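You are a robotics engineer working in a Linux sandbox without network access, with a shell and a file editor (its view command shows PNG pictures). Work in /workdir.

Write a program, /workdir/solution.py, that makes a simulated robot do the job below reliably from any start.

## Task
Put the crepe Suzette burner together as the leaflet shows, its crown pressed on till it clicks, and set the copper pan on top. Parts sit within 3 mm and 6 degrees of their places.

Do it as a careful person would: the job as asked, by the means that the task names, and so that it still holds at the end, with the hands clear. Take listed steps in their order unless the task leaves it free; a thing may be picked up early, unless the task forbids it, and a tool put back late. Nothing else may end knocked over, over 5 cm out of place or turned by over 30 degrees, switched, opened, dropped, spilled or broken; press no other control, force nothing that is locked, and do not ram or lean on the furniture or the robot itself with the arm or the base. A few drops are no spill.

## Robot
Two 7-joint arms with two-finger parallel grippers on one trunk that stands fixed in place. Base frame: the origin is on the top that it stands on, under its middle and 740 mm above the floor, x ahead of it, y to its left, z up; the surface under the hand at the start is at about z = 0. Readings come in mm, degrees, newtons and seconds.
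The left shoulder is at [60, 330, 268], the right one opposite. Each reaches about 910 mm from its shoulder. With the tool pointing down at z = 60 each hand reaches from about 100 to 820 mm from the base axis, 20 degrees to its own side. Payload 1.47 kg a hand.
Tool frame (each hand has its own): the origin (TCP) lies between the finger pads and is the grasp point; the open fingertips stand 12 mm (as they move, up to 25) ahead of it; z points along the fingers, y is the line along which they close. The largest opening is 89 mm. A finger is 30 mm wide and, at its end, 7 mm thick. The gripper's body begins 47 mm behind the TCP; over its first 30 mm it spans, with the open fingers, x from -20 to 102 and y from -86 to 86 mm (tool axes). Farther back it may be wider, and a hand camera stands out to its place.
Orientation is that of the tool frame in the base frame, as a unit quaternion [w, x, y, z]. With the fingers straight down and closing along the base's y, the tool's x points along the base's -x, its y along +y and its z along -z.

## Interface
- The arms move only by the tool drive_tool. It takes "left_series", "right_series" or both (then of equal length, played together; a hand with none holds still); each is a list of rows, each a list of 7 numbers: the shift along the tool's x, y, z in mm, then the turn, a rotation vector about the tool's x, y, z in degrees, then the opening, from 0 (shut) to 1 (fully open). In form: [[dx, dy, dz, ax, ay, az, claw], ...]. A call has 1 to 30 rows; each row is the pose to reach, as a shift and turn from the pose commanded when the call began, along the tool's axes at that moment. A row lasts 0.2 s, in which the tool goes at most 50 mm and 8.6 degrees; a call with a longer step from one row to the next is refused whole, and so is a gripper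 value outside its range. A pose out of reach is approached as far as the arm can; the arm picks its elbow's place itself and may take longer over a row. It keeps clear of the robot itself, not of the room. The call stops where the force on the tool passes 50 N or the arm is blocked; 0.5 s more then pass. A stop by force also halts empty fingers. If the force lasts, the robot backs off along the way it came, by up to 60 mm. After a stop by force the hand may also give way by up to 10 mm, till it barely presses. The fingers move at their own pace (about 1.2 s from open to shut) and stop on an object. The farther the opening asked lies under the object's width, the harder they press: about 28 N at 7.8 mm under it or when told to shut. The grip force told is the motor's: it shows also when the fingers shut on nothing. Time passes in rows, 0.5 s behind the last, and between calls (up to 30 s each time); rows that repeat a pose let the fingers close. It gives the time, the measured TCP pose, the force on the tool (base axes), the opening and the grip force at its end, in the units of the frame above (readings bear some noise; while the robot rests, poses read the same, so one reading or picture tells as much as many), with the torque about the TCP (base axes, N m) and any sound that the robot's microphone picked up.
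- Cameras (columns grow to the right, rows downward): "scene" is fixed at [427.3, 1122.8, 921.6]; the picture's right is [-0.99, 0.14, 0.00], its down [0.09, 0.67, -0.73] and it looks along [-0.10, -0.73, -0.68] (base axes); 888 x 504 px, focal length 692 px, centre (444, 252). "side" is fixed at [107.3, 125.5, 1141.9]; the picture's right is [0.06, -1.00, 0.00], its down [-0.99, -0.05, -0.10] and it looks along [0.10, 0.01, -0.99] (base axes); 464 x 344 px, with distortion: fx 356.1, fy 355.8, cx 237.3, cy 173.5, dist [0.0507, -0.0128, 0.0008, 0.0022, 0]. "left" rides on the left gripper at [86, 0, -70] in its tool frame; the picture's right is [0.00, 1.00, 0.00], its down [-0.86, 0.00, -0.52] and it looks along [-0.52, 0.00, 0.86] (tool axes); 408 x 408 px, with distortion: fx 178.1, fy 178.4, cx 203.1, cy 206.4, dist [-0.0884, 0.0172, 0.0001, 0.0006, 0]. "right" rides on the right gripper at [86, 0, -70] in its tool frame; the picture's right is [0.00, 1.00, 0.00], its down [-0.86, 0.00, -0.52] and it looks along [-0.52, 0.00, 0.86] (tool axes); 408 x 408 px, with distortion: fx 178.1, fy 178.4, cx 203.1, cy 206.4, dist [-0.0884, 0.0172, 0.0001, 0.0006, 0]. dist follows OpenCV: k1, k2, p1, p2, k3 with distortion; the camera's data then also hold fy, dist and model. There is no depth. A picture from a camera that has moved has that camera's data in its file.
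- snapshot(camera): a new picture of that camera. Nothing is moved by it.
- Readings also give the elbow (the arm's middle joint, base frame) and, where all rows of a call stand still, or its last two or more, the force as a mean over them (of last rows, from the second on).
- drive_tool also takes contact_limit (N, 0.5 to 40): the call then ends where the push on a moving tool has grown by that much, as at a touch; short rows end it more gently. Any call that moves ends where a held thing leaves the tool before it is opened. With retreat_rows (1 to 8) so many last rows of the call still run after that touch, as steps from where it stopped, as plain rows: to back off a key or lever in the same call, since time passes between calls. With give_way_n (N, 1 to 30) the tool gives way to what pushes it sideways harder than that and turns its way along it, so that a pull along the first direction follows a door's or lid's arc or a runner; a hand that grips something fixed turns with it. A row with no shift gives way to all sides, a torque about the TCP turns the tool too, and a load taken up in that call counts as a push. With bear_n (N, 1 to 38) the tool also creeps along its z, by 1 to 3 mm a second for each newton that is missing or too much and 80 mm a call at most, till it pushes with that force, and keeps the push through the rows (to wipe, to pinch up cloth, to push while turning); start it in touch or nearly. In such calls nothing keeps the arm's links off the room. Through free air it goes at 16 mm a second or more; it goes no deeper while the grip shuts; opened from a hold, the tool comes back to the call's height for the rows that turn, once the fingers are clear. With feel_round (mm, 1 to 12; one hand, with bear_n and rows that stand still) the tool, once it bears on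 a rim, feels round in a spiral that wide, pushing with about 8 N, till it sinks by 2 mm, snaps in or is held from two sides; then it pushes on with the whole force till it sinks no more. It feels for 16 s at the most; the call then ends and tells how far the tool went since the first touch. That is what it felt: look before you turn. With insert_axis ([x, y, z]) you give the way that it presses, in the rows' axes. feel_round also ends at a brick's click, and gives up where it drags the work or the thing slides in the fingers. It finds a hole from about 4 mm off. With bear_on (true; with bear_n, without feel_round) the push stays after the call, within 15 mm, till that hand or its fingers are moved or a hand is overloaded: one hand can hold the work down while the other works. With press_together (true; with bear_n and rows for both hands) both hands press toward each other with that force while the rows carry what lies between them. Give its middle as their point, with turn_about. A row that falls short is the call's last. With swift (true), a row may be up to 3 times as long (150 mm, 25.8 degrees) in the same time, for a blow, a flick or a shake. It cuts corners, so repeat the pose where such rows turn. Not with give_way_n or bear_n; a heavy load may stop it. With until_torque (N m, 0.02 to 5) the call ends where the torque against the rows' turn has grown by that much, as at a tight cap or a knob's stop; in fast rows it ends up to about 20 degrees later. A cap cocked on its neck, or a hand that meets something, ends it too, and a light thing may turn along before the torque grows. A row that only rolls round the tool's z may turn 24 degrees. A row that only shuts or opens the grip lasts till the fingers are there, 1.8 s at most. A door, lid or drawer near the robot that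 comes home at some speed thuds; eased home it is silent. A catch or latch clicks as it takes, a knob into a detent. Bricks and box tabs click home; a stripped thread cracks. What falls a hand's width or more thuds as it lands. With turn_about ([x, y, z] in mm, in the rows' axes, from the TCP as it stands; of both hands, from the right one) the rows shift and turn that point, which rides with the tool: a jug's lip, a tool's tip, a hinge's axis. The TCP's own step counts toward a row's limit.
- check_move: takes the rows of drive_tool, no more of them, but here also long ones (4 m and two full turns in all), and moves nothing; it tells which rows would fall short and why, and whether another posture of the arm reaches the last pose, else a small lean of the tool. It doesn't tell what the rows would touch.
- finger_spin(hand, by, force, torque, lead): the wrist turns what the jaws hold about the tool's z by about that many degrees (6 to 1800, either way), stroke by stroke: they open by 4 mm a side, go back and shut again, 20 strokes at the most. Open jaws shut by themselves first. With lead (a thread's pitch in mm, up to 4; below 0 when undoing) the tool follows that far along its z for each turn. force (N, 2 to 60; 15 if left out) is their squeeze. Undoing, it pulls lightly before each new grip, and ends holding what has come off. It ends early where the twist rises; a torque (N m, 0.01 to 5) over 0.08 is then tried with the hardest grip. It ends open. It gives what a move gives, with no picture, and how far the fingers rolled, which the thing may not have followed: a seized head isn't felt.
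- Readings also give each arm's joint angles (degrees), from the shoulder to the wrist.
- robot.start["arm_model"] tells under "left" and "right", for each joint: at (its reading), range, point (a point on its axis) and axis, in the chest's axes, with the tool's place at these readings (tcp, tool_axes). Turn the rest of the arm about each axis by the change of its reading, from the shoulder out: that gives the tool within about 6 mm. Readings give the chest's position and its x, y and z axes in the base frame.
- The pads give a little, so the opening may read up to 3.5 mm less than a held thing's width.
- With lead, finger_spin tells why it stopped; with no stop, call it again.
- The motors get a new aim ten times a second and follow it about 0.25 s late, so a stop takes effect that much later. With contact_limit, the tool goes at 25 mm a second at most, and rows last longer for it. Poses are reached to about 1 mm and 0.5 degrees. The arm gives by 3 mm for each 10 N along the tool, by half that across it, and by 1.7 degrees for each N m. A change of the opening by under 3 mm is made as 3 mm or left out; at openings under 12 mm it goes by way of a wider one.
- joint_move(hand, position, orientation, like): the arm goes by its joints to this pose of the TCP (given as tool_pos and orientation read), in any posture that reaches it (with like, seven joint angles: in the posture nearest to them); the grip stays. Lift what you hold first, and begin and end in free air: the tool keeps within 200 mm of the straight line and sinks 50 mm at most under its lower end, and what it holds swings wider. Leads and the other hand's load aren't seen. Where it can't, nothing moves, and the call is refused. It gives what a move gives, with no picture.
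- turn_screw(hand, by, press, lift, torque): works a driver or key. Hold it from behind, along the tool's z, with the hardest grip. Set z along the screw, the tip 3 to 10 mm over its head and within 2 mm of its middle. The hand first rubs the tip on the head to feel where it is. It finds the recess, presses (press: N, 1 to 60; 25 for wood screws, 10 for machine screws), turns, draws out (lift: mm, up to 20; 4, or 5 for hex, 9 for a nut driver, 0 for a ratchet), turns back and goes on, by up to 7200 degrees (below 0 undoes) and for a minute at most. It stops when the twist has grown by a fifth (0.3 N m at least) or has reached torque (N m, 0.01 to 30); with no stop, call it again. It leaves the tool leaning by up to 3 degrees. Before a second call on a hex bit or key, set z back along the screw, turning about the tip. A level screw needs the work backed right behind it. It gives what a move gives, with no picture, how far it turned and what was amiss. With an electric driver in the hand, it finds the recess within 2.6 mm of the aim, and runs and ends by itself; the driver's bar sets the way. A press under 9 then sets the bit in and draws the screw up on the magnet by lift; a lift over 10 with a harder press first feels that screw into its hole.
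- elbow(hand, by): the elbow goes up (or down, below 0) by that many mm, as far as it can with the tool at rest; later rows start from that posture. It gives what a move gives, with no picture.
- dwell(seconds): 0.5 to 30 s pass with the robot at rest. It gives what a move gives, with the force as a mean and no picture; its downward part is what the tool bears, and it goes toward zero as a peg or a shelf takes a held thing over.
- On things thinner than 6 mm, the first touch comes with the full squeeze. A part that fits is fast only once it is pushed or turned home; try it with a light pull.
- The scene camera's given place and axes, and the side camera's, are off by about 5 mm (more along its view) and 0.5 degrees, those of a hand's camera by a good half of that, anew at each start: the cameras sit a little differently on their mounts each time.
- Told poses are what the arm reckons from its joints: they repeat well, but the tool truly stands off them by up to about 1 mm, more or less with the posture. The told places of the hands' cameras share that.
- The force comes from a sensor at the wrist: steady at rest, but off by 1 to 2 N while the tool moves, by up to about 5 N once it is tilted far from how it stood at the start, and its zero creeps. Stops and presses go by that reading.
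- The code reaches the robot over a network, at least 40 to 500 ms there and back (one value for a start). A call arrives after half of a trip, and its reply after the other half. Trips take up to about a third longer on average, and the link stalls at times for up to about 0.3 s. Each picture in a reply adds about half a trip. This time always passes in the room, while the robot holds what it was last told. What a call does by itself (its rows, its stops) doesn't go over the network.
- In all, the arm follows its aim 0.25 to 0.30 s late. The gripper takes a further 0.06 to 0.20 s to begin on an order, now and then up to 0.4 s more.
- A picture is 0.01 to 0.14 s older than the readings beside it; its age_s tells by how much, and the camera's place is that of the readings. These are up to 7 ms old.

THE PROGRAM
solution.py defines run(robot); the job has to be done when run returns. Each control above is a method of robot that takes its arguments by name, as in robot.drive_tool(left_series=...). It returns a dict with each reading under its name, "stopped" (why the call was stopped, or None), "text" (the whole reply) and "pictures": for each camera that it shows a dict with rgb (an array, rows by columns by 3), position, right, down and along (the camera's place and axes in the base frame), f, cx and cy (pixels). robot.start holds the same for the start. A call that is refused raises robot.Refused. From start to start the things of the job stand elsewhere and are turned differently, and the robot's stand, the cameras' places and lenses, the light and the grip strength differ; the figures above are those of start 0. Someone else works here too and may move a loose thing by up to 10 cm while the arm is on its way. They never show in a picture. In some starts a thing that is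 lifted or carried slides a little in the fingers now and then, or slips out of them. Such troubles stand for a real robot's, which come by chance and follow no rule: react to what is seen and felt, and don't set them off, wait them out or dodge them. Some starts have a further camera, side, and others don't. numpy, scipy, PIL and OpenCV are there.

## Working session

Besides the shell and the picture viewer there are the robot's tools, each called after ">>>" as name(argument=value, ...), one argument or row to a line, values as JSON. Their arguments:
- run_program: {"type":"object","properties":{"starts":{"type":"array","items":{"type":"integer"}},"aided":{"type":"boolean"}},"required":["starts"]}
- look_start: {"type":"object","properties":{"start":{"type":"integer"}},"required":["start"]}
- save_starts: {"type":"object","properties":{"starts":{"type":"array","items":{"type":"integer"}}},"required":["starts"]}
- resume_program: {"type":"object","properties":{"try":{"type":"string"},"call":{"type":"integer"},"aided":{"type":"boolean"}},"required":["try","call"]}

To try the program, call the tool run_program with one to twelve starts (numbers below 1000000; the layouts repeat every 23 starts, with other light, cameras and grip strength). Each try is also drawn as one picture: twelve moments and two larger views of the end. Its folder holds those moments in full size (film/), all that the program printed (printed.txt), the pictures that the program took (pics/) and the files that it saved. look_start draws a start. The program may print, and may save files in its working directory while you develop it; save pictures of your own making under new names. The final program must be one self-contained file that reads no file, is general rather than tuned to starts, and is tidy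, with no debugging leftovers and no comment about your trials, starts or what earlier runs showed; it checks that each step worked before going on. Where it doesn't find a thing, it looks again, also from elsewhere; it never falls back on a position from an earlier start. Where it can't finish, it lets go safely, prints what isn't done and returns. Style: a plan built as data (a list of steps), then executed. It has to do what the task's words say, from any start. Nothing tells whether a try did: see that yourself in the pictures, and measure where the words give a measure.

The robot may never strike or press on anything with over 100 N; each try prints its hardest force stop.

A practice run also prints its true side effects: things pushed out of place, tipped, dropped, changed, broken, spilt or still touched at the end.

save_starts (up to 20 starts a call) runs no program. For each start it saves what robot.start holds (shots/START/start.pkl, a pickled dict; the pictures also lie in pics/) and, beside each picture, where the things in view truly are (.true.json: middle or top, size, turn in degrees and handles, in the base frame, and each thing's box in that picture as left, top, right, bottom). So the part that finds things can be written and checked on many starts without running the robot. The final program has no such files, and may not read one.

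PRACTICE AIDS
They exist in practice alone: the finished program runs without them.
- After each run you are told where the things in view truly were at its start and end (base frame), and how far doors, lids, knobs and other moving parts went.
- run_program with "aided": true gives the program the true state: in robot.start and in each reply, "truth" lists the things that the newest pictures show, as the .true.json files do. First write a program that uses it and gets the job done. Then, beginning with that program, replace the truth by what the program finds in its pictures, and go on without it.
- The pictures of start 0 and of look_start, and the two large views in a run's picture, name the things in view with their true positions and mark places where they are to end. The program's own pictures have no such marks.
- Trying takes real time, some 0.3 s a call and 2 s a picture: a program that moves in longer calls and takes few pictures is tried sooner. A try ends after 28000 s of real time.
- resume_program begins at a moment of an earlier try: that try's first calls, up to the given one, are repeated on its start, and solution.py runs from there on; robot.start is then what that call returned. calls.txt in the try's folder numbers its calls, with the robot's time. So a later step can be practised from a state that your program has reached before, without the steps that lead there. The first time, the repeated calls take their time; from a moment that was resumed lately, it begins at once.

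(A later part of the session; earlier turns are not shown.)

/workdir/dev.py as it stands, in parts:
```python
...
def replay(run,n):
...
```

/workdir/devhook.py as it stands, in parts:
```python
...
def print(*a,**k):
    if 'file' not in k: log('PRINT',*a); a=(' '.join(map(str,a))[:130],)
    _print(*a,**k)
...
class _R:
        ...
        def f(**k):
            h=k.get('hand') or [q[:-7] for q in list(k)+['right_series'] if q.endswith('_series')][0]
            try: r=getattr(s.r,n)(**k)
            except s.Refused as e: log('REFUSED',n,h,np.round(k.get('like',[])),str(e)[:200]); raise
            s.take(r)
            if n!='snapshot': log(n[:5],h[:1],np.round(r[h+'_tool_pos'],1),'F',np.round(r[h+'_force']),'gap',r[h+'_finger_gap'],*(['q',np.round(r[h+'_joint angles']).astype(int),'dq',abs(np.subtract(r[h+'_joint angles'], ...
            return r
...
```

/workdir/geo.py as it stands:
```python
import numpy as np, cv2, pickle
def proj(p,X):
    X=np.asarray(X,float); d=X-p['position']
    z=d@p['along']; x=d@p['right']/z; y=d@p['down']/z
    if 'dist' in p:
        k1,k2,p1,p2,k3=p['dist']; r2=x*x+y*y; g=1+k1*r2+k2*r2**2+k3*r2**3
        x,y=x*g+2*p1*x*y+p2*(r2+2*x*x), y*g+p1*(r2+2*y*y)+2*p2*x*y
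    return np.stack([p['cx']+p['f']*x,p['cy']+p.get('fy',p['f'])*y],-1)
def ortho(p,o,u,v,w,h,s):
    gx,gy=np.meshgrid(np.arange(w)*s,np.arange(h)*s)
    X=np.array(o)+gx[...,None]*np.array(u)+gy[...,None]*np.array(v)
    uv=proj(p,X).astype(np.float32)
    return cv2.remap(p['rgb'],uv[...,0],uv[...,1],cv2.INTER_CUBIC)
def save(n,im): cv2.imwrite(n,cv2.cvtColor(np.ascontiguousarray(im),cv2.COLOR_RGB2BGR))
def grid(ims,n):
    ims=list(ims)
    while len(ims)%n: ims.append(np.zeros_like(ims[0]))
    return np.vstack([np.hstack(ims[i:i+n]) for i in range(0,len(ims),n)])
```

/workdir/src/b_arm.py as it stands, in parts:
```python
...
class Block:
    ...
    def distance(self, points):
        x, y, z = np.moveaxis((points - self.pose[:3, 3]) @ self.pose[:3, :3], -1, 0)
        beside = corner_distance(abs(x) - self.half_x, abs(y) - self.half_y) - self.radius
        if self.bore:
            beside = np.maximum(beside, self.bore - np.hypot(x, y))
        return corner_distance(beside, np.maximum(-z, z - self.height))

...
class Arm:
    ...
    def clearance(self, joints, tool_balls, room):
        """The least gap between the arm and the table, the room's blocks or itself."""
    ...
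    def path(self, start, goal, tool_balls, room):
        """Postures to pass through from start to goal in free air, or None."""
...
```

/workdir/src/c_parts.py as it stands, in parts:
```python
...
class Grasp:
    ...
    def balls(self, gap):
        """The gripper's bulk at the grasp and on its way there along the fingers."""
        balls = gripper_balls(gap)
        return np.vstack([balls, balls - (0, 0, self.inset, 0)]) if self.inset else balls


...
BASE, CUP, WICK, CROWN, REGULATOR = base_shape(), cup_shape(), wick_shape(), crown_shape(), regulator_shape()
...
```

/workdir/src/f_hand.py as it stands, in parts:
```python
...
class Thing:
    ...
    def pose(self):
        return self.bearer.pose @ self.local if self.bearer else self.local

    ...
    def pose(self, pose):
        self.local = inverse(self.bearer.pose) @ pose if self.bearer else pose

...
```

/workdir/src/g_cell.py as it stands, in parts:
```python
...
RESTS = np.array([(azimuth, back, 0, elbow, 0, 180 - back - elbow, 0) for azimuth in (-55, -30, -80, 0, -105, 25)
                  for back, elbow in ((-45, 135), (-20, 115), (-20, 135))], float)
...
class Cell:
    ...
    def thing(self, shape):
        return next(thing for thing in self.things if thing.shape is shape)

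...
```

```bash
cd /workdir && cat src/h_hold.py src/i_plan.py
```

```text
# ----------------------------------------------------------------------------
# Handling a part
# ----------------------------------------------------------------------------

LIFT = 110.0        # parts are lifted this high before they are carried
CLOSE_LOOK = 45.0   # the last look at a part is taken from this far above its grasp
TOUCH = 8.0         # N, the push that counts as a touch
HOME = 4.0          # a part that stops no higher than this over its place has gone in
# Spreads of a held part along the tool's axes: as it was, slid a little, slid far.
IN_FINGERS = [np.array([slid, 0.3, slid, 0.5, 1.3 * slid, 0.5]) for slid in (0.03, 1.5, 4.5)]
NUDGES = [(0, 0.9), (0, -0.9), (1.5, 0), (-1.5, 0), (3, 0), (-3, 0), (0, 1.8), (0, -1.8), (4.5, 0), (-4.5, 0)]


@dataclass
class Hold:
    """One hand's dealings with one part, from taking it to letting it go."""

    cell: Cell
    hand: Hand
    part: Thing
    grasp: Grasp
    take: Stance
    put: Stance
    cost: float

    @classmethod
    def easiest(cls, cell, parts, places, hover, failed, most):
        """The hand, part and grasp that make for the easiest reach at both ends, if there are any."""
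        best = None
        for part, hand in product(parts, cell.hands):
            room = cell.room(hand, part, close=True)
            for grasp in sorted(part.shape.grasps, key=lambda grasp: grasp.cost):
                cost = grasp.cost + 2 * (hand.mount is None) + sum(
                    5 + 5 * (earlier.grasp is grasp) for earlier in failed if earlier.hand is hand)
                limit = (best.cost if best else most) - cost
                take = best_stance(hand.arm, [pose @ grasp.tool for pose in turns_of(part.shape, part.pose)],
                                   LIFT, grasp.balls(grasp.opening), room, limit)
                put = take and best_stance(hand.arm, [pose @ grasp.tool for pose in places],
                                           hover, grasp.balls(grasp.release), room, limit - take.cost)
                if put:
                    best = cls(cell, hand, part, grasp, take, put, cost + take.cost + put.cost)
        return best

    def seize(self):
        """Go to the part, look at it twice on the way down, and shut the fingers on it."""
        cell, hand, part, grasp = self.cell, self.hand, self.part, self.grasp
        if hand.mount is None:
            cell.calibrate(hand)
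        if not part.shape.period:
            part.pose = self.take.tool @ inverse(grasp.tool)
        cell.make_way(hand, [self.take, self.put])
        hand.grip(grasp.opening)
        cell.travel(hand, self.take.joints)
        views = [cell.look(hand.name)]
        cell.measure(part.bearer or part, views, level(4, 3))
        cell.check_around(part, views[0])
        back = shift(z=-grasp.inset)
        hand.glide(shift(z=0 if grasp.inset else CLOSE_LOOK) @ part.pose @ grasp.tool @ back, contact_limit=TOUCH)
        views.append(cell.look(hand.name))
        cell.measure(part, views[1:], level(1.5, 1.5))
        cell.measure(part, views, level(1, 1))
        hand.glide(part.pose @ grasp.tool, contact_limit=TOUCH)
        if length((hand.pose - part.pose @ grasp.tool)[:3, 3]) < 4:
            hand.grip(0)
            if abs(hand.gap - grasp.width) < 3.5:
                return
            hand.grip(grasp.opening)
        hand.glide(hand.pose @ back)
        raise Lost(part)

    def take_up(self):
        hand, part = self.hand, self.part
        self.seize()
        part.ride_on(hand)
        part.local[Y, 3] = inverse(self.grasp.tool)[Y, 3]
        hand.load, hand.load_gap = part, hand.gap
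        self.look()
        hand.rise(LIFT)
        self.look()

    def look(self):
        """Take a view, and see from it how the part lies in the fingers: it may have swung or slid."""
        hand, part = self.hand, self.part
        view = self.cell.look(hand.name)
        pivot = hand.pose @ shift(z=finger_reach(hand.gap) - 10)
        found = plainest([fit(part.shape, part.pose, [view], spread, self.cell.screens(part), pivot)
                          for spread in IN_FINGERS])
        if found.score < SURE:
            raise Trouble(f"it does not show how the {part.shape.name} lies in the fingers")
        part.pose = found.pose
        return view

    def set_down(self, place, hover, poise):
        """Carry the part over a place, line it up and lower it. Tells whether it went home."""
        cell, hand, part, grasp = self.cell, self.hand, self.part, self.grasp
        put = best_stance(hand.arm, [pose @ inverse(part.local) for pose in turns_of(part.shape, place.pose)], hover,
                          grasp.balls(grasp.release), cell.room(hand, close=True), 2 * FAIR_COST, hand.joints)
        if put is None:
            raise Trouble(f"the {hand.name} hand cannot reach the place")
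        turned = turn(Z, yaw_of(inverse(place.pose) @ put.tool @ part.local))

        def aim(height, nudge=(0, 0)):
            return shift(z=height) @ place.pose @ shift(*nudge) @ turned @ inverse(part.local)

        def look(spread):
            view = self.look()
            if place.bearer:
                cell.measure(place.bearer, [view], spread)

        cell.make_way(hand, [put])
        cell.travel(hand, put.joints)
        look(level(3, 2))
        for _ in range(3):
            hand.glide(aim(poise), contact_limit=TOUCH)
            look(level(1, 0.7))
            if length(to_twist(inverse(hand.pose) @ aim(poise))) < 1.5:
                break
        lowest, middle, nudges = np.inf, np.zeros(2), []
        nudge = middle
        while True:
            hand.glide(aim(-6, nudge), pace=3, contact_limit=TOUCH)
            self.look()
            height = part.pose[Z, 3] - place.pose[Z, 3]
            if height < lowest - 3:
                lowest, middle, nudges = height, nudge, list(NUDGES)
            if height < HOME or not nudges:
                return height < HOME
            nudge = middle + nudges.pop(0)
            hand.glide(aim(height + 4, nudge), pace=3)

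    def let_go(self, bearer):
        hand, grasp = self.hand, self.grasp
        self.part.ride_on(bearer)
        hand.load = None
        hand.grip(grasp.release)
        if grasp.inset:
            hand.glide(hand.pose @ shift(z=-grasp.inset))


# ----------------------------------------------------------------------------
# The steps of the job. Each can be begun again from wherever a trouble left it.
# ----------------------------------------------------------------------------

ATTEMPTS = 7
TOLERANCE, TURN_TOLERANCE = 2.7, 5.0
PAN_SEAT = shift(z=112)
CLICK = "snap"


class Step:
    def put_aside(self, cell):
        """Set down safely whatever the step has in hand."""


class FindLeaflet(Step):
    """The leaflet and the wall behind it bound the space that the arms may use."""

    title = "find the leaflet"

    def do(self, cell):
        views = [cell.view(*shown) for shown in cell.robot.start["pictures"].items()]
        for nod in (20, -40, 20, None):
            chart = Chart(views, (-300, -1000), (1200, 1000), 6.0)
            allowed = between(length(chart.places), 300, 950) & (chart.places[..., X] > 0)
            pose, likeness = chart.candidates(LEAFLET, allowed, 1)[0]
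            if likeness > 0.6:
                cell.things.append(Thing(LEAFLET, fit(LEAFLET, pose, views, level(5, 2, 2)).pose))
                return
            if nod:
                for hand in cell.hands:
                    hand.glide(hand.pose @ turn(Y, nod), contact_limit=TOUCH)
                views += [cell.look(hand.name) for hand in cell.hands]
        raise Trouble("the leaflet is nowhere to be seen")


class FindParts(Step):
    title = "find the parts"

    def __init__(self):
        self.missing = [BASE, PAN, GUARD, RACK, CROWN, WICK, REGULATOR, CUP]
        self.bearings = cycle([(80, 15, -50), (110, 50, -20), (95, 30, -5)])
        self.views = []

    def do(self, cell):
        self.views += cell.sweep(next(self.bearings))
        chart, allowed = cell.table_chart(self.views)
        for shape in list(self.missing):
            thing = Thing(shape, np.eye(4))
            if cell.pick_out(thing, chart, allowed):
                cell.things.append(thing)
                self.missing.remove(shape)
        if self.missing:
            raise Trouble(f"the {self.missing[0].name} is nowhere to be seen")
        rack = cell.thing(RACK)
        cell.things += [Thing(SUPPORT, rack.pose @ slot @ shift(2.5), rack) for slot in SLOTS]


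@dataclass
class Inspect(Step):
    title: str
    shape: Shape

    def do(self, cell):
        cell.inspect(cell.thing(self.shape))


def handle_turn(cell):
    """The least turn from the leaflet's direction that leaves room for the pan's handle."""
    blocks = POLE + [block for hand in cell.hands for block in hand.arm.column]
    blocks += [block.placed(cell.thing(LEAFLET).pose) for block in LEAFLET.bulk if block.least < 0]
    handle = PAN.edges[PAN.edges[:, X] > 95, :3]

    def room(yaw):
        points = carry(cell.thing(BASE).pose @ turn(Z, yaw) @ PAN_SEAT, handle)
        return min(4, *(block.distance(points).min() for block in blocks))

    return turn(Z, max(sorted(range(-180, 180, 2), key=abs), key=room))


@dataclass
class Fitting(Step):
    """Take a part, set it in its place on the burner and see that it sits there."""

    title: str
    shape: Shape
    seat: np.ndarray  # its pose on the base
    mate: Shape       # the part that it has to fit
    hover: float      # it is brought to this height above its seat
    poise: float      # and lined up at this one

    def __post_init__(self):
        self.hold = self.aside = None
        self.failed = []

    def place(self, cell):
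        """The part's place: on the middle of its mate, wherever that has come to sit."""
        base, mate = cell.thing(BASE), cell.thing(self.mate)
        middle = upright(*mate.pose[:2, 3], base.pose[Z, 3], yaw_of((mate if self.mate.period else base).pose))
        if self.shape is PAN:
            middle = middle @ handle_turn(cell)
        return Thing(self.shape, middle @ self.seat, base)

    def do(self, cell):
        try:
            if not self.hold or not self.hold.part.fitted:
                self.bring(cell)
            self.check(cell)
        except Lost:
            raise
        except Trouble:
            self.failed += [self.hold] if self.hold else []
            self.put_aside(cell)
            raise

    def fetch(self, cell):
        """Take the part up. If no hand can bring it to its place in one go, it is first set aside."""
        for _ in range(3):
            parts = [self.hold.part] if self.hold else [
                thing for thing in cell.things if thing.shape is self.shape and not thing.fitted]
            direct = Hold.easiest(cell, parts, turns_of(self.shape, self.place(cell).pose), self.hover, self.failed, FAIR_COST)
            hold = direct or Hold.easiest(cell, parts, cell.free_places(parts[0]), LIFT, self.failed, 3 * FAIR_COST)
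            if not hold:
                break
            self.hold = hold
            if not direct:
                self.aside = Thing(self.shape, hold.put.tool @ inverse(hold.grasp.tool))
            elif hold.part.bearer is not cell.thing(BASE):
                self.aside = Thing(self.shape, hold.part.pose, hold.part.bearer)
            hold.take_up()
            if direct:
                return
            self.put_aside(cell)
            self.failed = []
        raise Trouble(f"no hand can bring the {self.shape.name} to its place")

    def bring(self, cell):
        if not self.hold or not self.hold.hand.load:
            self.fetch(cell)
        self.hold.hand.heard = ""
        if not self.hold.set_down(self.place(cell), self.hover, self.poise):
            raise Trouble(f"the {self.shape.name} does not go in")
        self.hold.let_go(cell.thing(BASE))
        self.hold.part.pose, self.hold.part.fitted = self.place(cell).pose, True

    def check(self, cell):
        hand, part, base = self.hold.hand, self.hold.part, cell.thing(BASE)
        if hand.pose[Z, 3] < hand.free_height - CLOSE_LOOK:
            hand.rise(CLOSE_LOOK)
            views = [cell.look(hand.name)]
            hand.rise(self.hover - 10)
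            views.append(cell.look(hand.name))
        else:
            views = list(cell.look_over(hand, base.pose[:3, 3], (210, 210)))
        cell.measure(base, views, level(1, 0.7))
        found = cell.match(part, views, level(1, 1))
        if found.score < SURE:
            found = cell.match(part, views, (3, 3, 4, 4, 4, 4))
        off = inverse(self.place(cell).pose) @ found.pose
        if found.score < SURE:
            raise Lost(part)
        part.pose = found.pose
        if (length(off[:2, 3]) > TOLERANCE or off[Z, 3] > HOME or lean_of(off) > TURN_TOLERANCE
                or self.shape.period and abs(yaw_of(off)) > TURN_TOLERANCE):
            part.fitted = False
            raise Trouble(f"the {self.shape.name} does not sit right")

    def put_aside(self, cell):
        if self.hold and self.hold.hand.load:
            self.hold.set_down(self.aside, LIFT, 25)
            self.hold.let_go(self.aside.bearer)
            self.hold.hand.withdraw()


class PressCrown(Step):
    """Push on the crown with the fingertips, one to each side of the stem, unless it has clicked."""

    title = "press the crown on till it clicks"
    gap = 26.0

    def do(self, cell):
        crown = cell.thing(CROWN)
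        if not any(CLICK in hand.heard for hand in cell.hands):
            self.press(cell, crown)
        crown.local[Z, 3] = 50

    def press(self, cell, crown):
        on_top = pinches(shift(z=14), self.gap, self.gap, [0])[0].tool
        options = [(best_stance(hand.arm, [pose @ on_top for pose in turns_of(CROWN, crown.pose)], 70,
                                gripper_balls(self.gap), cell.room(hand, crown, close=True), like=hand.joints), hand)
                   for hand in cell.hands if hand.mount is not None]
        found, hand = min(options, key=lambda option: option[0].cost if option[0] else np.inf)
        if not found:
            raise Trouble("no hand can reach the crown")
        crown.pose = found.tool @ inverse(on_top)
        cell.make_way(hand, [found])
        hand.grip(self.gap)
        cell.travel(hand, found.joints)
        cell.measure(crown.bearer, [cell.look(hand.name)], level(3, 2))
        hand.glide(shift(z=4) @ crown.pose @ on_top, contact_limit=TOUCH)
        for push in (20, 38):
            hand.glide(shift(z=-18) @ crown.pose @ on_top, pace=1, contact_limit=push)
            hand.glide(shift(z=4) @ crown.pose @ on_top)
            if CLICK in hand.heard:
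                return
        raise Trouble("the crown has not clicked")


class StandBack(Step):
    title = "take the hands away"

    def do(self, cell):
        for hand in cell.hands:
            cell.make_way(hand)


def build_plan():
    """The job, in the order of the leaflet's drawings."""
    return [
        FindLeaflet(),
        FindParts(),
        Fitting("set the fuel cup in the base's ring", CUP, shift(z=24), BASE, hover=80, poise=16),
        Fitting("put the wick block in the cup", WICK, shift(z=28), CUP, hover=70, poise=38),
        Fitting("set the crown over the stem", CROWN, shift(z=52), WICK, hover=60, poise=36),
        PressCrown(),
        Fitting("lay the regulator on the crown", REGULATOR, upright(0, 0, 65, -90), WICK, hover=50, poise=26),
        Inspect("see where the wind guard has its window", GUARD),
        Fitting("set the wind guard over them", GUARD, shift(z=16), BASE, hover=95, poise=62),
        Inspect("see which way the pan supports face", RACK),
        *[Fitting(f"set pan support {number} in its notch", SUPPORT, turn(Z, notch) @ shift(58.5, 0, 70), GUARD,
                  hover=60, poise=37) for number, notch in enumerate(NOTCHES, 1)],
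        Fitting("set the pan on top", PAN, PAN_SEAT, BASE, hover=65, poise=15),
        StandBack(),
    ]


def carry_out(step, cell):
    """Do a step. After a trouble, look for whatever has gone astray and begin it again."""
    astray = None
    for _ in range(ATTEMPTS):
        try:
            if astray:
                cell.find_again(astray)
                astray = None
            step.do(cell)
            return True
        except Trouble as trouble:
            print(f"{step.title}: {trouble}")
            astray = trouble.thing if isinstance(trouble, Lost) else astray
    return False


def run(robot):
    cell, plan = Cell(robot), build_plan()
    for index, step in enumerate(plan):
        if not carry_out(step, cell):
            for wind_up in (step.put_aside, StandBack().do):
                with suppress(Trouble):
                    wind_up(cell)
            print("Not done:", "; ".join(left.title for left in plan[index:]))
            return
    print("The burner is put together and the pan is on top.")
```

```bash
cd /workdir && cat devhook.py devtruth.py dev.py rs.py lg.sh feas.py; ls; ls runs 2>/dev/null
```

```text
import pickle,time,traceback
np.set_printoptions(suppress=True,linewidth=200,precision=1)
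_L=open('log.txt','w'); _S=dict(n=0,truth=[],t=0,cell=None,views={})
def log(*a): print(f"{_S['t']:.0f}",*[np.round(x,2).tolist() if isinstance(x,(np.ndarray,float)) else x for x in a],file=_L,flush=True)
_print=print
def print(*a,**k):
    if 'file' not in k: log('PRINT',*a); a=(' '.join(map(str,a))[:130],)
    _print(*a,**k)
def _true(shape,pose):
    c=[]
    for t in _S['truth']:
        try: S,P=truth_pose(t)
        except Exception: continue
        if S and S.name==shape.name: c.append((length(P[:2,3]-pose[:2,3]),P,t))
    if not c: return ''
    _,P,t=min(c,key=lambda k:k[0]); z=t['foot_top_z'][0]
    return f"err[{pose[0,3]-P[0,3]:.1f} {pose[1,3]-P[1,3]:.1f} z{pose[2,3]:.1f}/{z} y{float(wrap(yaw_of(pose)-yaw_of(P),shape.period)) if shape.period else 0:.1f} t{lean_of(pose):.1f}/{t['tilt']}]"
_fit=fit
def fit(shape,pose,views,spread,screens=(),pivot=None,hunt=True):
    t=time.time(); f=_fit(shape,pose,views,spread,screens,pivot,hunt)
    log(f"  fit {shape.name.split()[-1]} v{[getattr(v,'n','s') for v in views]} s{f.score:.2f} e{f.extent:.0f} d{to_twist(inverse(pose)@f.pose).round(1).tolist()}",_true(shape,f.pose),f'{time.time()-t:.1f}s')
    return f
_mounting=mounting
def mounting(*a):
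    r=_mounting(*a); log('  mount',to_twist(r[0]),'score',r[2],_true(a[0],r[1])); return r
_cand=Chart.candidates
def _c(self,shape,allowed,count):
    r=_cand(self,shape,allowed,count); log(f'  cand {shape.name.split()[-1]} l{r[0][1]:.2f}',r[0][0][:2,3],_true(shape,r[0][0])); return r
Chart.candidates=_c
_view=Cell.view
def _v(self,camera,picture):
    v=_view(self,camera,picture); _S['n']+=1; v.n=_S['n']
    h=[h for h in self.hands if h.name==camera]
    pickle.dump(dict(picture,camera=camera,tool=v.tool,gap=h[0].gap if h else 89,mount=inverse(v.told)@v.pose,arms=[(k.joints,k.gap) for k in self.hands],truth=_S.get('last'),
        things=[(t.shape.name,t.pose,'hand' if isinstance(t.bearer,Hand) else t.bearer and t.bearer.shape.name) for t in self.things]),open(f'v{v.n}.pkl','wb'))
    return v
Cell.view=_v
_easiest=Hold.easiest.__func__
def _ea(cls,*a):
    c=_easiest(cls,*a)
    if not c: log('--- no choice'); return c
    log('--- choice',c.hand.name,'cost',c.cost,'grasp',[id(g) for g in c.part.shape.grasps].index(id(c.grasp)),'tilt',180-lean_of(c.grasp.tool)); return c
Hold.easiest=classmethod(_ea)
_co=carry_out
def carry_out(step,cell):
    log('=====',step.title); r=_co(step,cell)
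    if isinstance(step,Fitting) and r: log('DONE',step.shape.name.split()[-1],to_twist(inverse(step.seat)@step.hold.part.local).round(1),_true(step.shape,step.hold.part.pose),step.hold.hand.heard)
    return r
_plain=plainest
def plainest(fits):
    f=_plain(fits)
    if len(fits)>1: log('  plain',[k is f for k in fits].index(True))
    return f
_lk=Hold.look
def _l(self,*a):
    v=_lk(self,*a); log('  held z',self.part.pose[2,3],'off',to_twist(self.part.local@self.grasp.tool).round(1)); return v
Hold.look=_l
class _R:
    def __init__(s,r): s.r=r; s.Refused=r.Refused; s.start=r.start; s.take(r.start)
    def take(s,r):
        _S['t']=r.get('time') or _S['t']
        if r.get('truth') and r.get('pictures'):
            _S['last']=r['truth']; names={t['name'] for t in r['truth']}
            _S['truth']=[t for t in _S['truth'] if t['name'] not in names]+list(r['truth'])
    def __getattr__(s,n):
        def f(**k):
            h=k.get('hand') or [q[:-7] for q in list(k)+['right_series'] if q.endswith('_series')][0]
            try: r=getattr(s.r,n)(**k)
            except s.Refused as e: log('REFUSED',n,h,np.round(k.get('like',[])),str(e)[:200]); raise
            s.take(r)
            if n!='snapshot': log(n[:5],h[:1],np.round(r[h+'_tool_pos'],1),'F',np.round(r[h+'_force']),'gap',r[h+'_finger_gap'],*(['q',np.round(r[h+'_joint angles']).astype(int),'dq',abs(np.subtract(r[h+'_joint angles'],k['like'])).max()] if n=='joint_move' else []),'STOP '+r['stopped'][:60] if r['stopped'] else '','HEARD '+str(r['heard']) if r.get('heard') else '')
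            return r
        return f
_run=run
def run(robot):
    try: _run(_R(robot))
    except Exception: log(traceback.format_exc()); _print(traceback.format_exc()[-300:])
def truth_pose(t):
    n=t['name']; P=upright(*t['centre'][:2],0,t['yaw'])
    if n=='flame regulator': return REGULATOR,P@shift(0,47.5)@turn(Z,-90)
    if n=='copper pan': return PAN,P@shift(-55)
    if n=='pan support': return SUPPORT,P@shift(2.5,0,4)
    S={'burner base':BASE,'fuel cup':CUP,'wick block':WICK,'burner crown':CROWN,'copper wind guard':GUARD,'slotted block':RACK,'leaflet':LEAFLET}.get(n)
    return S,P
import pickle,time,sys,glob,os
exec(''.join(open(f).read() for f in sorted(glob.glob('src/[a-e]_*.py'))+['devtruth.py']))
from show_truth import truth
from geo import save,grid
from meas import pack
np.set_printoptions(suppress=True,linewidth=200,precision=2)
ST0=pickle.load(open('shots/0/start.pkl','rb')); ARMS={h:Arm(h,ST0) for h in('left','right')}
FIXED=np.vstack([b.balls() for b in POLE+ARMS['left'].column+ARMS['right'].column])
def start_view(st,cam):
    B=[FIXED]
    for h,a in ARMS.items():
        c,r=a.balls(st[h+'_joint angles'],gripper_balls(89)); b=np.c_[c,r]; B.append(b[:10] if h==cam else b)
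    return View(st['pictures'][cam],np.eye(4),np.vstack(B),ARMS[cam].tool(st[cam+'_joint angles']) if cam in ARMS else None)
def load(run,n,mount=np.eye(4)):
    p=pickle.load(open(f'runs/{run}/{n}.pkl','rb')); v=View(p,mount,FIXED,p['tool'],p['gap']); v.p=p
    v.hand=min(ARMS,key=lambda h:length(ARMS[h].tool(p['joints'])[:3,3]-p['tool'][:3,3])); return v
def draw(v,items,zoom=2,crop=True,label=''):
    im=cv2.resize((255*np.clip(v.rgb/215.,0,1)**.75).astype(np.uint8),None,fx=zoom,fy=zoom,interpolation=cv2.INTER_CUBIC); U=[]
    for shape,pose,screens in items:
        E=v.visible(shape,pose,screens)
        if len(E)<2: continue
        uv,st=v.project(inverse(v.pose)@pose,E); n=st[:,::-1]*(1,-1)/length(st)[:,None]; o,d=v.seek(uv,n,1.25); U.append(uv)
        for q,ok in zip(uv,(d>0)&(abs(o)<.6)): cv2.circle(im,np.int32(((q+.5)*zoom-.5)*16),9,(0,255,0) if ok else (255,0,0),-1,cv2.LINE_AA,4)
    if crop and U:
        U=np.vstack(U); lo=np.maximum((U.min(0)-12)*zoom,0).astype(int); hi=((U.max(0)+12)*zoom).astype(int); im=np.ascontiguousarray(im[lo[1]:hi[1],lo[0]:hi[0]])
    cv2.putText(im,label,(2,12),0,.45,(255,0,255),1); return im
def err(shape,P,T):
    d=to_twist(inverse(T)@P)
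    if shape.period==0: d=np.r_[P[:3,3]-T[:3,3],lean_of(P),0,0]
    else: d[5]=wrap(d[5],shape.period)
    return d.round(1)
exec(''.join(open(f).read() for f in sorted(glob.glob('src/[f-i]_*.py'))))
SH={s.name:s for s in (BASE,CUP,WICK,CROWN,REGULATOR,GUARD,SUPPORT,RACK,PAN,LEAFLET)}
class Fake:
    start=ST0
def replay(run,n):
    p=pickle.load(open(f'runs/{run}/v{n}.pkl','rb')); c=Cell(Fake)
    for h,(q,g) in zip(c.hands,p['arms']):
        h.joints,h.gap,h.reading=q,g,h.arm.tool(q)
        if h.name==p['camera']: h.reading=p["tool"]; h.mount=p['mount']
    for name,P,b in p['things']: c.things.append(Thing(SH[name],P))
    for t,(name,P,b) in zip(c.things,p['things']):
        if b=='hand': h=min(c.hands,key=lambda h:length((h.pose-P)[:3,3])); h.load=t; t.ride_on(h)
        elif b: t.ride_on(c.thing(SH[b]))
    v=c.view(p['camera'],p); v.p=p; return c,v
def true_of(v,shape,near=None):
    T=[(P,t) for t in v.p['truth'] for S,P in [truth_pose(t)] if S is shape]
    return T[0][0] if near is None else min(T,key=lambda k:length((k[0]-near)[:2,3]))[0]
import sys,re,glob
# rs.py RUNPREFIX : one-line-per-event summary
for d in sorted(glob.glob(f'runs/{sys.argv[1]}*'),key=lambda d:int(d.split('start')[1])):
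    L=open(d+'/log.txt').read().split('\n'); o=[]; tries=0; step=''
    for i,l in enumerate(L):
        if '=====' in l: tries=0; step=l.split('===== ')[1]
        if 'STOP stopped in row' in l: tries+=1
        if 'left the tool' in l or 'thud' in l: o.append('SLIP@'+l.split()[0]+l[l.index('['):l.index(']')+1].replace(' ',''))
        if 'REFUSED' in l: o.append('R')
        if 'Traceback' in l: o.append('CRASH '+L[-3][-100:])
        if ' DONE ' in l:
            e=re.search(r'err\[(\S+) (\S+) z(\S+)/(\S+) y(\S+) t',l); w=l.split()[2][:3]
            o.append(f"{w}{tries if tries!=1 else ''}"+(f"!{e[1]},{e[2]}" if e and max(abs(float(e[1])),abs(float(e[2])))>1.8 else '')+('*' if 'snap' in l else ''))
    print(d[5:],*o)
#!/bin/bash
# lg.sh RUN from-pattern nlines
awk "/$2/{f=1} f" /workdir/runs/$1/log.txt | head -${3:-40} | sed -E 's/ [0-9.]+s$//; s/-0\.0/0/g; s/\.0([], ])/\1/g; s/, /,/g; s/  +/ /g' | cut -c1-${4:-135}
from dev import *
for s in range(int(sys.argv[1]),23,2):
    Fake.start=pickle.load(open(f'shots/{s}/start.pkl','rb')); c=Cell(Fake); t0=time.time(); o=[]
    for t in truth(s):
        S,P=truth_pose(t)
        if S: c.things.append(Thing(S,P))
    for h in c.hands: h.mount=np.eye(4)
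    if not any(t.shape is LEAFLET for t in c.things): print(s,'no leaflet'); continue
    for st in build_plan():
        if not isinstance(st,Fitting): continue
        parts=[t for t in c.things if t.shape is st.shape and not t.fitted]; n=st.shape.name.split()[-1][:3]
        if not parts: o.append(n+'?'); continue
        try: pl=st.place(c)
        except StopIteration: continue
        h=Hold.easiest(c,parts,turns_of(st.shape,pl.pose),st.hover,[],25); w=''
        if not h:
            h=Hold.easiest(c,parts,c.free_places(parts[0]),LIFT,[],75)
            if h:
                w=f'{h.hand.name[0]}{h.cost:.0f}>'; h.part.pose=h.put.tool@inverse(h.grasp.tool); parts=[h.part]; h=Hold.easiest(c,parts,turns_of(st.shape,pl.pose),st.hover,[],25)
        o.append(f'{n} {w}'+(f'{h.hand.name[0]}{h.cost:.0f}' if h else 'XXX')); p=h.part if h else parts[0]; p.ride_on(c.thing(BASE)); p.pose=pl.pose; p.fitted=True
    print(s,' '.join(o),f'{time.time()-t0:.0f}s',flush=True)
HE.pkl
build.sh
dev.py
devfit.py
devhook.py
devlib.py
devtruth.py
e1.py
e2.py
ed.py
exp1.py
feas.py
fit1.py
fit2.py
fit3.py
geo.py
hough.py
kin.py
lay.py
lay2.py
lg.sh
m1.py
m2.py
meas.py
o0.txt
o1.txt
ovl.py
ovl2.py
pics
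rs.py
runs
shots
show.py
show_truth.py
solution.py
src
src_014
start0
sv.py
t1.py
t2.py
t3.py
t4.py
t5.py
t6.py
t7.py
t8.py
v
003_start0
004_start0
005_start4
006_start10
007_start10
007_start11
007_start17
008_start17
009_start22
010_start14
010_start18
010_start2
010_start6
011_start0
011_start14
012_start0
012_start14
013_start0
014_start0
014_start14
014_start3
015_start14
016_start14
017_start1
018_start0
018_start1
018_start14
018_start3
019_start1
019_start12
019_start2
019_start5
019_start6
019_start7
019_start8
019_start9
```

```bash
cd /workdir && sed -i "s/if '=====' in l: tries=0/if ' ===== ' in l: tries=0/" rs.py && python rs.py 019 && grep -n "no way" runs/019_start1/log.txt | head -3; ./lg.sh 019_start1 'DONE block' 30 170; echo; grep -n -B14 -m1 "no way" runs/019_start9/log.txt | cut -c1-170
```

```text
019_start1 cup blo
019_start2 cup blo cro* R R reg gua sup sup sup pan
019_start5 cup3 SLIP@196[312.5,257.0,166.8] blo2 cro reg gua sup
019_start6 cup blo cro*
019_start7 cup blo cro* reg gua SLIP@383[399.3,377.1,172.5] CRASH ValueError: axes exceeds dimensionality of input
019_start8 cup2 blo cro* reg gua2 sup sup sup11 pan
019_start9 cup2 blo cro0 reg
019_start12 cup blo cro* R reg gua sup5 sup sup
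166:218 PRINT set the crown over the stem: there is no way through for the left arm
169:248 PRINT set the crown over the stem: there is no way through for the left arm
172:258 PRINT set the crown over the stem: there is no way through for the left arm
218 DONE block [0.1,-0.2,0,-0.1,0,0] err[-0.4 1.6 z28.2/28 y0 t0.0/0] 
218 ===== set the crown over the stem
218 --- choice right cost 3.9 grasp 3 tilt 30.0
218 PRINT set the crown over the stem: there is no way through for the left arm
218 --- choice left cost 4.59 grasp 3 tilt 30.0
248 drive l [-2.1,-163,196] F [0,0,0] gap 77.6 
248 PRINT set the crown over the stem: there is no way through for the left arm
248 --- choice left cost 12.75 grasp 4 tilt 30.0
258 drive l [-2.1,-163,196] F [-1,0,0] gap 77.6 
258 PRINT set the crown over the stem: there is no way through for the left arm
258 --- choice right cost 13.9 grasp 3 tilt 30.0
258 PRINT set the crown over the stem: there is no way through for the left arm
258 --- choice left cost 18.39 grasp 1 tilt 15.0
289 drive l [-2.1,-163,196] F [-1,0,0] gap 77.6 
289 PRINT set the crown over the stem: there is no way through for the left arm
289 --- choice right cost 20.62 grasp 6 tilt 45.0
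289 PRINT set the crown over the stem: there is no way through for the left arm
289 --- choice left cost 24.59 grasp 3 tilt 30.0
320 drive l [-2.1,-163,196] F [-1,0,0] gap 77.6 
320 PRINT set the crown over the stem: there is no way through for the left arm
320 PRINT Not done: set the crown over the stem; press the crown on till it clicks; lay the regulator on the crown; see where the wind guard has its window; set the wind 

296-298   fit guard v[64, 65] s0.80 e1169 d[-0.1, 0.0, 0.9, 0.1, 0.0, 0.0] err[0.2 0.5 z0.9/0.0 y0.3 t0.1/0] 0.6s
297-301 drive l [103.6, -122.8, 88.1] F [0.0, 1.0, 0.0] gap 26.4  
298-302 drive l [103.6, -122.6, 88.1] F [1.0, 1.0, 1.0] gap 5.1  
299-302   fit guard v[66] s0.80 e409 d[2.0, -0.4, 0.5, 0.5, -0.3, -1.9] err[0.6 0.0 z1.5/0.0 y-0.5 t0.6/0] 0.4s
300-302   fit guard v[66] s0.81 e405 d[2.0, -0.5, 0.5, 0.4, -0.2, -1.3] err[0.6 0.0 z1.4/0.0 y0.1 t0.6/0] 0.1s
301-302   fit guard v[66] s0.74 e406 d[2.0, -0.5, 0.5, 0.4, -0.2, -0.9] err[0.6 0.1 z1.5/0.0 y0.5 t0.6/0] 0.1s
302-302   plain 0
303-302   held z 1.45 off [-0.5, -0.4, -0.2, -0.1, 0.2, 2.2]
304-306 drive l [103.5, -121.8, 198.1] F [0.0, 0.0, -2.0] gap 5.1  
305-306   fit guard v[67] s0.83 e402 d[0.3, 0.3, 0.3, 0.3, -0.2, -0.2] err[-0.1 -0.7 z111.7/109.0 y-0.7 t1.1/1] 0.9s
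306-306   fit guard v[67] s0.87 e401 d[0.4, 0.1, 0.5, 0.1, -0.2, -0.0] err[-0.2 -0.5 z111.8/109.0 y-0.5 t1.0/1] 0.2s
307-306   fit guard v[67] s0.86 e402 d[0.4, 0.1, 0.5, 0.1, -0.2, 0.0] err[-0.2 -0.5 z111.8/109.0 y-0.5 t1.0/1] 0.1s
308-306   plain 0
309-306   held z 111.65 off [-0.5, -0.5, -0.2, -0.4, 0.2, 2.5]
310:306 PRINT set the wind guard over them: there is no way through for the left arm
```

```bash
cd /workdir && ls runs/019_start1 | head -80 | tr '\n' ' '; cat runs/019_start1/calls.txt | head -5; cat show_truth.py; cat sv.py
```

```text
calls.txt film film.png log.txt pics printed.txt solution.py v1.pkl v10.pkl v11.pkl v12.pkl v13.pkl v14.pkl v15.pkl v16.pkl v17.pkl v18.pkl v19.pkl v2.pkl v20.pkl v21.pkl v22.pkl v23.pkl v24.pkl v25.pkl v26.pkl v27.pkl v28.pkl v29.pkl v3.pkl v30.pkl v31.pkl v32.pkl v33.pkl v34.pkl v35.pkl v36.pkl v37.pkl v38.pkl v39.pkl v4.pkl v40.pkl v5.pkl v6.pkl v7.pkl v8.pkl v9.pkl 1 5.8 s joint_move
2 9.1 s joint_move
3 9.2 s snapshot
4 10.9 s joint_move
5 11.0 s snapshot
import json,glob,sys,pickle
def truth(s):
    T={}
    for f in sorted(glob.glob(f'shots/{s}/pics/*.true.json')):
        for t in json.load(open(f))['things']:
            k=(t['name'],tuple(t['centre']))
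            T[k]=t
    return list(T.values())
if __name__=='__main__':
  for s in range(25):
    st=pickle.load(open(f'shots/{s}/start.pkl','rb'))
    print('---',s,list(st['pictures']),st['left_tool_pos'],st['right_tool_pos'],st['chest position'],st['pictures']['scene']['position'])
    for t in sorted(truth(s),key=lambda t:t['name']):
        print('   ',t['name'],t['centre'],t['size'],t['yaw'],t['tilt'])
from dev import *
# sv.py RUN shape-word n1 n2 ... : overlay of the believed pose (from the next pickle if it has the same pose of the hand) after a refit
run,word=sys.argv[1:3]; ims=[]
for n in map(int,sys.argv[3:]):
    c,v=replay(run,n); ts=[t for t in c.things if word in t.shape.name]
    t=min(ts,key=lambda t:length((t.pose-v.pose)[:3,3])); f=fit(c.whole(t),t.pose,[v],[1.5,1.5,1,1,1,1],c.screens(t))
    im=draw(v,[(c.whole(t),f.pose,c.screens(t))],4,label=f'{n} s{f.score:.2f}'); ims.append(im)
save('v/a.png',pack(ims,1800))
```

```bash
cd /workdir && cat > t1.py <<'E'
from dev import *
for run,n in (('019_start1',None),('019_start9',67)):
    n=n or max(int(f.split('/v')[-1][:-4]) for f in glob.glob(f'runs/{run}/v*.pkl'))
    c,v=replay(run,n); h=c.hands[0]; o=c.hands[1]
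    print(run,n,h.joints,h.pose[:3,3],'other',o.joints,o.pose[:3,3], 'base',c.thing(BASE).pose[:2,3])
    air=c.air(h); b=h.balls()
    print('clear',h.arm.clearance(h.joints,b,air))
    cen,r=h.arm.balls(h.joints,b)
    for i,k in enumerate(air):
        d=k.distance(cen)-r
        if d.min()<30: print('  block',i,k.pose[:3,3],k.radius,k.height,d.min().round(1),'ball',d.argmin())
    for rest in RESTS[:6]:
        t=time.time(); p=h.arm.path(h.joints,rest,b,air); print(rest,p and len(p),round(time.time()-t,1),h.arm.clearance(rest,b,air))
E
python t1.py
```

```text
019_start1 40 [163.7  48.1 -68.8  95.    1.9  81.4 -71.4] [  -2.57 -162.3   196.41] other [-52.3 -19.8  -2.2 114.9  -0.7  85.2   0.7] [ 274.08 -635.51  360.6 ] base [   4.89 -160.  ]
clear 1.1750288817348036
  block 3 [  0.   0. 105.] 24 760 1.2 ball 10
  block 8 [  60.2 -330.   205. ] 120 200 8.2 ball 46
[-55. -45.   0. 135.   0.  90.   0.] None 7.5 121.26293604278615
[-55. -20.   0. 115.   0.  85.   0.] None 8.4 122.89999999999998
[-55. -20.   0. 135.   0.  65.   0.] None 9.4 122.89999999999998
[-30. -45.   0. 135.   0.  90.   0.] None 10.5 122.89999999999998
[-30. -20.   0. 115.   0.  85.   0.] None 10.7 122.89999999999998
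[-30. -20.   0. 135.   0.  65.   0.] None 9.9 122.89999999999998
019_start9 67 [ 91.6   4.1 -13.6 116.8  15.5  67.2  54.5] [ 103.28 -121.45  197.94] other [-77.  -19.9  -2.6 114.9  -0.6  85.2   0.7] [ 124.6  -697.17  361.21] base [ 402.71 -288.57]
clear 5.674685681230727
  block 8 [  60.2 -330.   205. ] 120 200 5.7 ball 209
  block 33 [0. 0. 0.] 0.0 85 22.6 ball 172
  block 34 [ 118.66 -316.5   207.9 ] 60.0 120.0 24.9 ball 188
[-55. -45.   0. 135.   0.  90.   0.] None 9.2 121.26293604278615
[-55. -20.   0. 115.   0.  85.   0.] None 14.0 122.89999999999998
[-55. -20.   0. 135.   0.  65.   0.] None 13.3 51.33140192813775
[-30. -45.   0. 135.   0.  90.   0.] None 11.9 122.89999999999998
[-30. -20.   0. 115.   0.  85.   0.] None 13.5 122.89999999999998
[-30. -20.   0. 135.   0.  65.   0.] None 12.2 51.33140192813775
```

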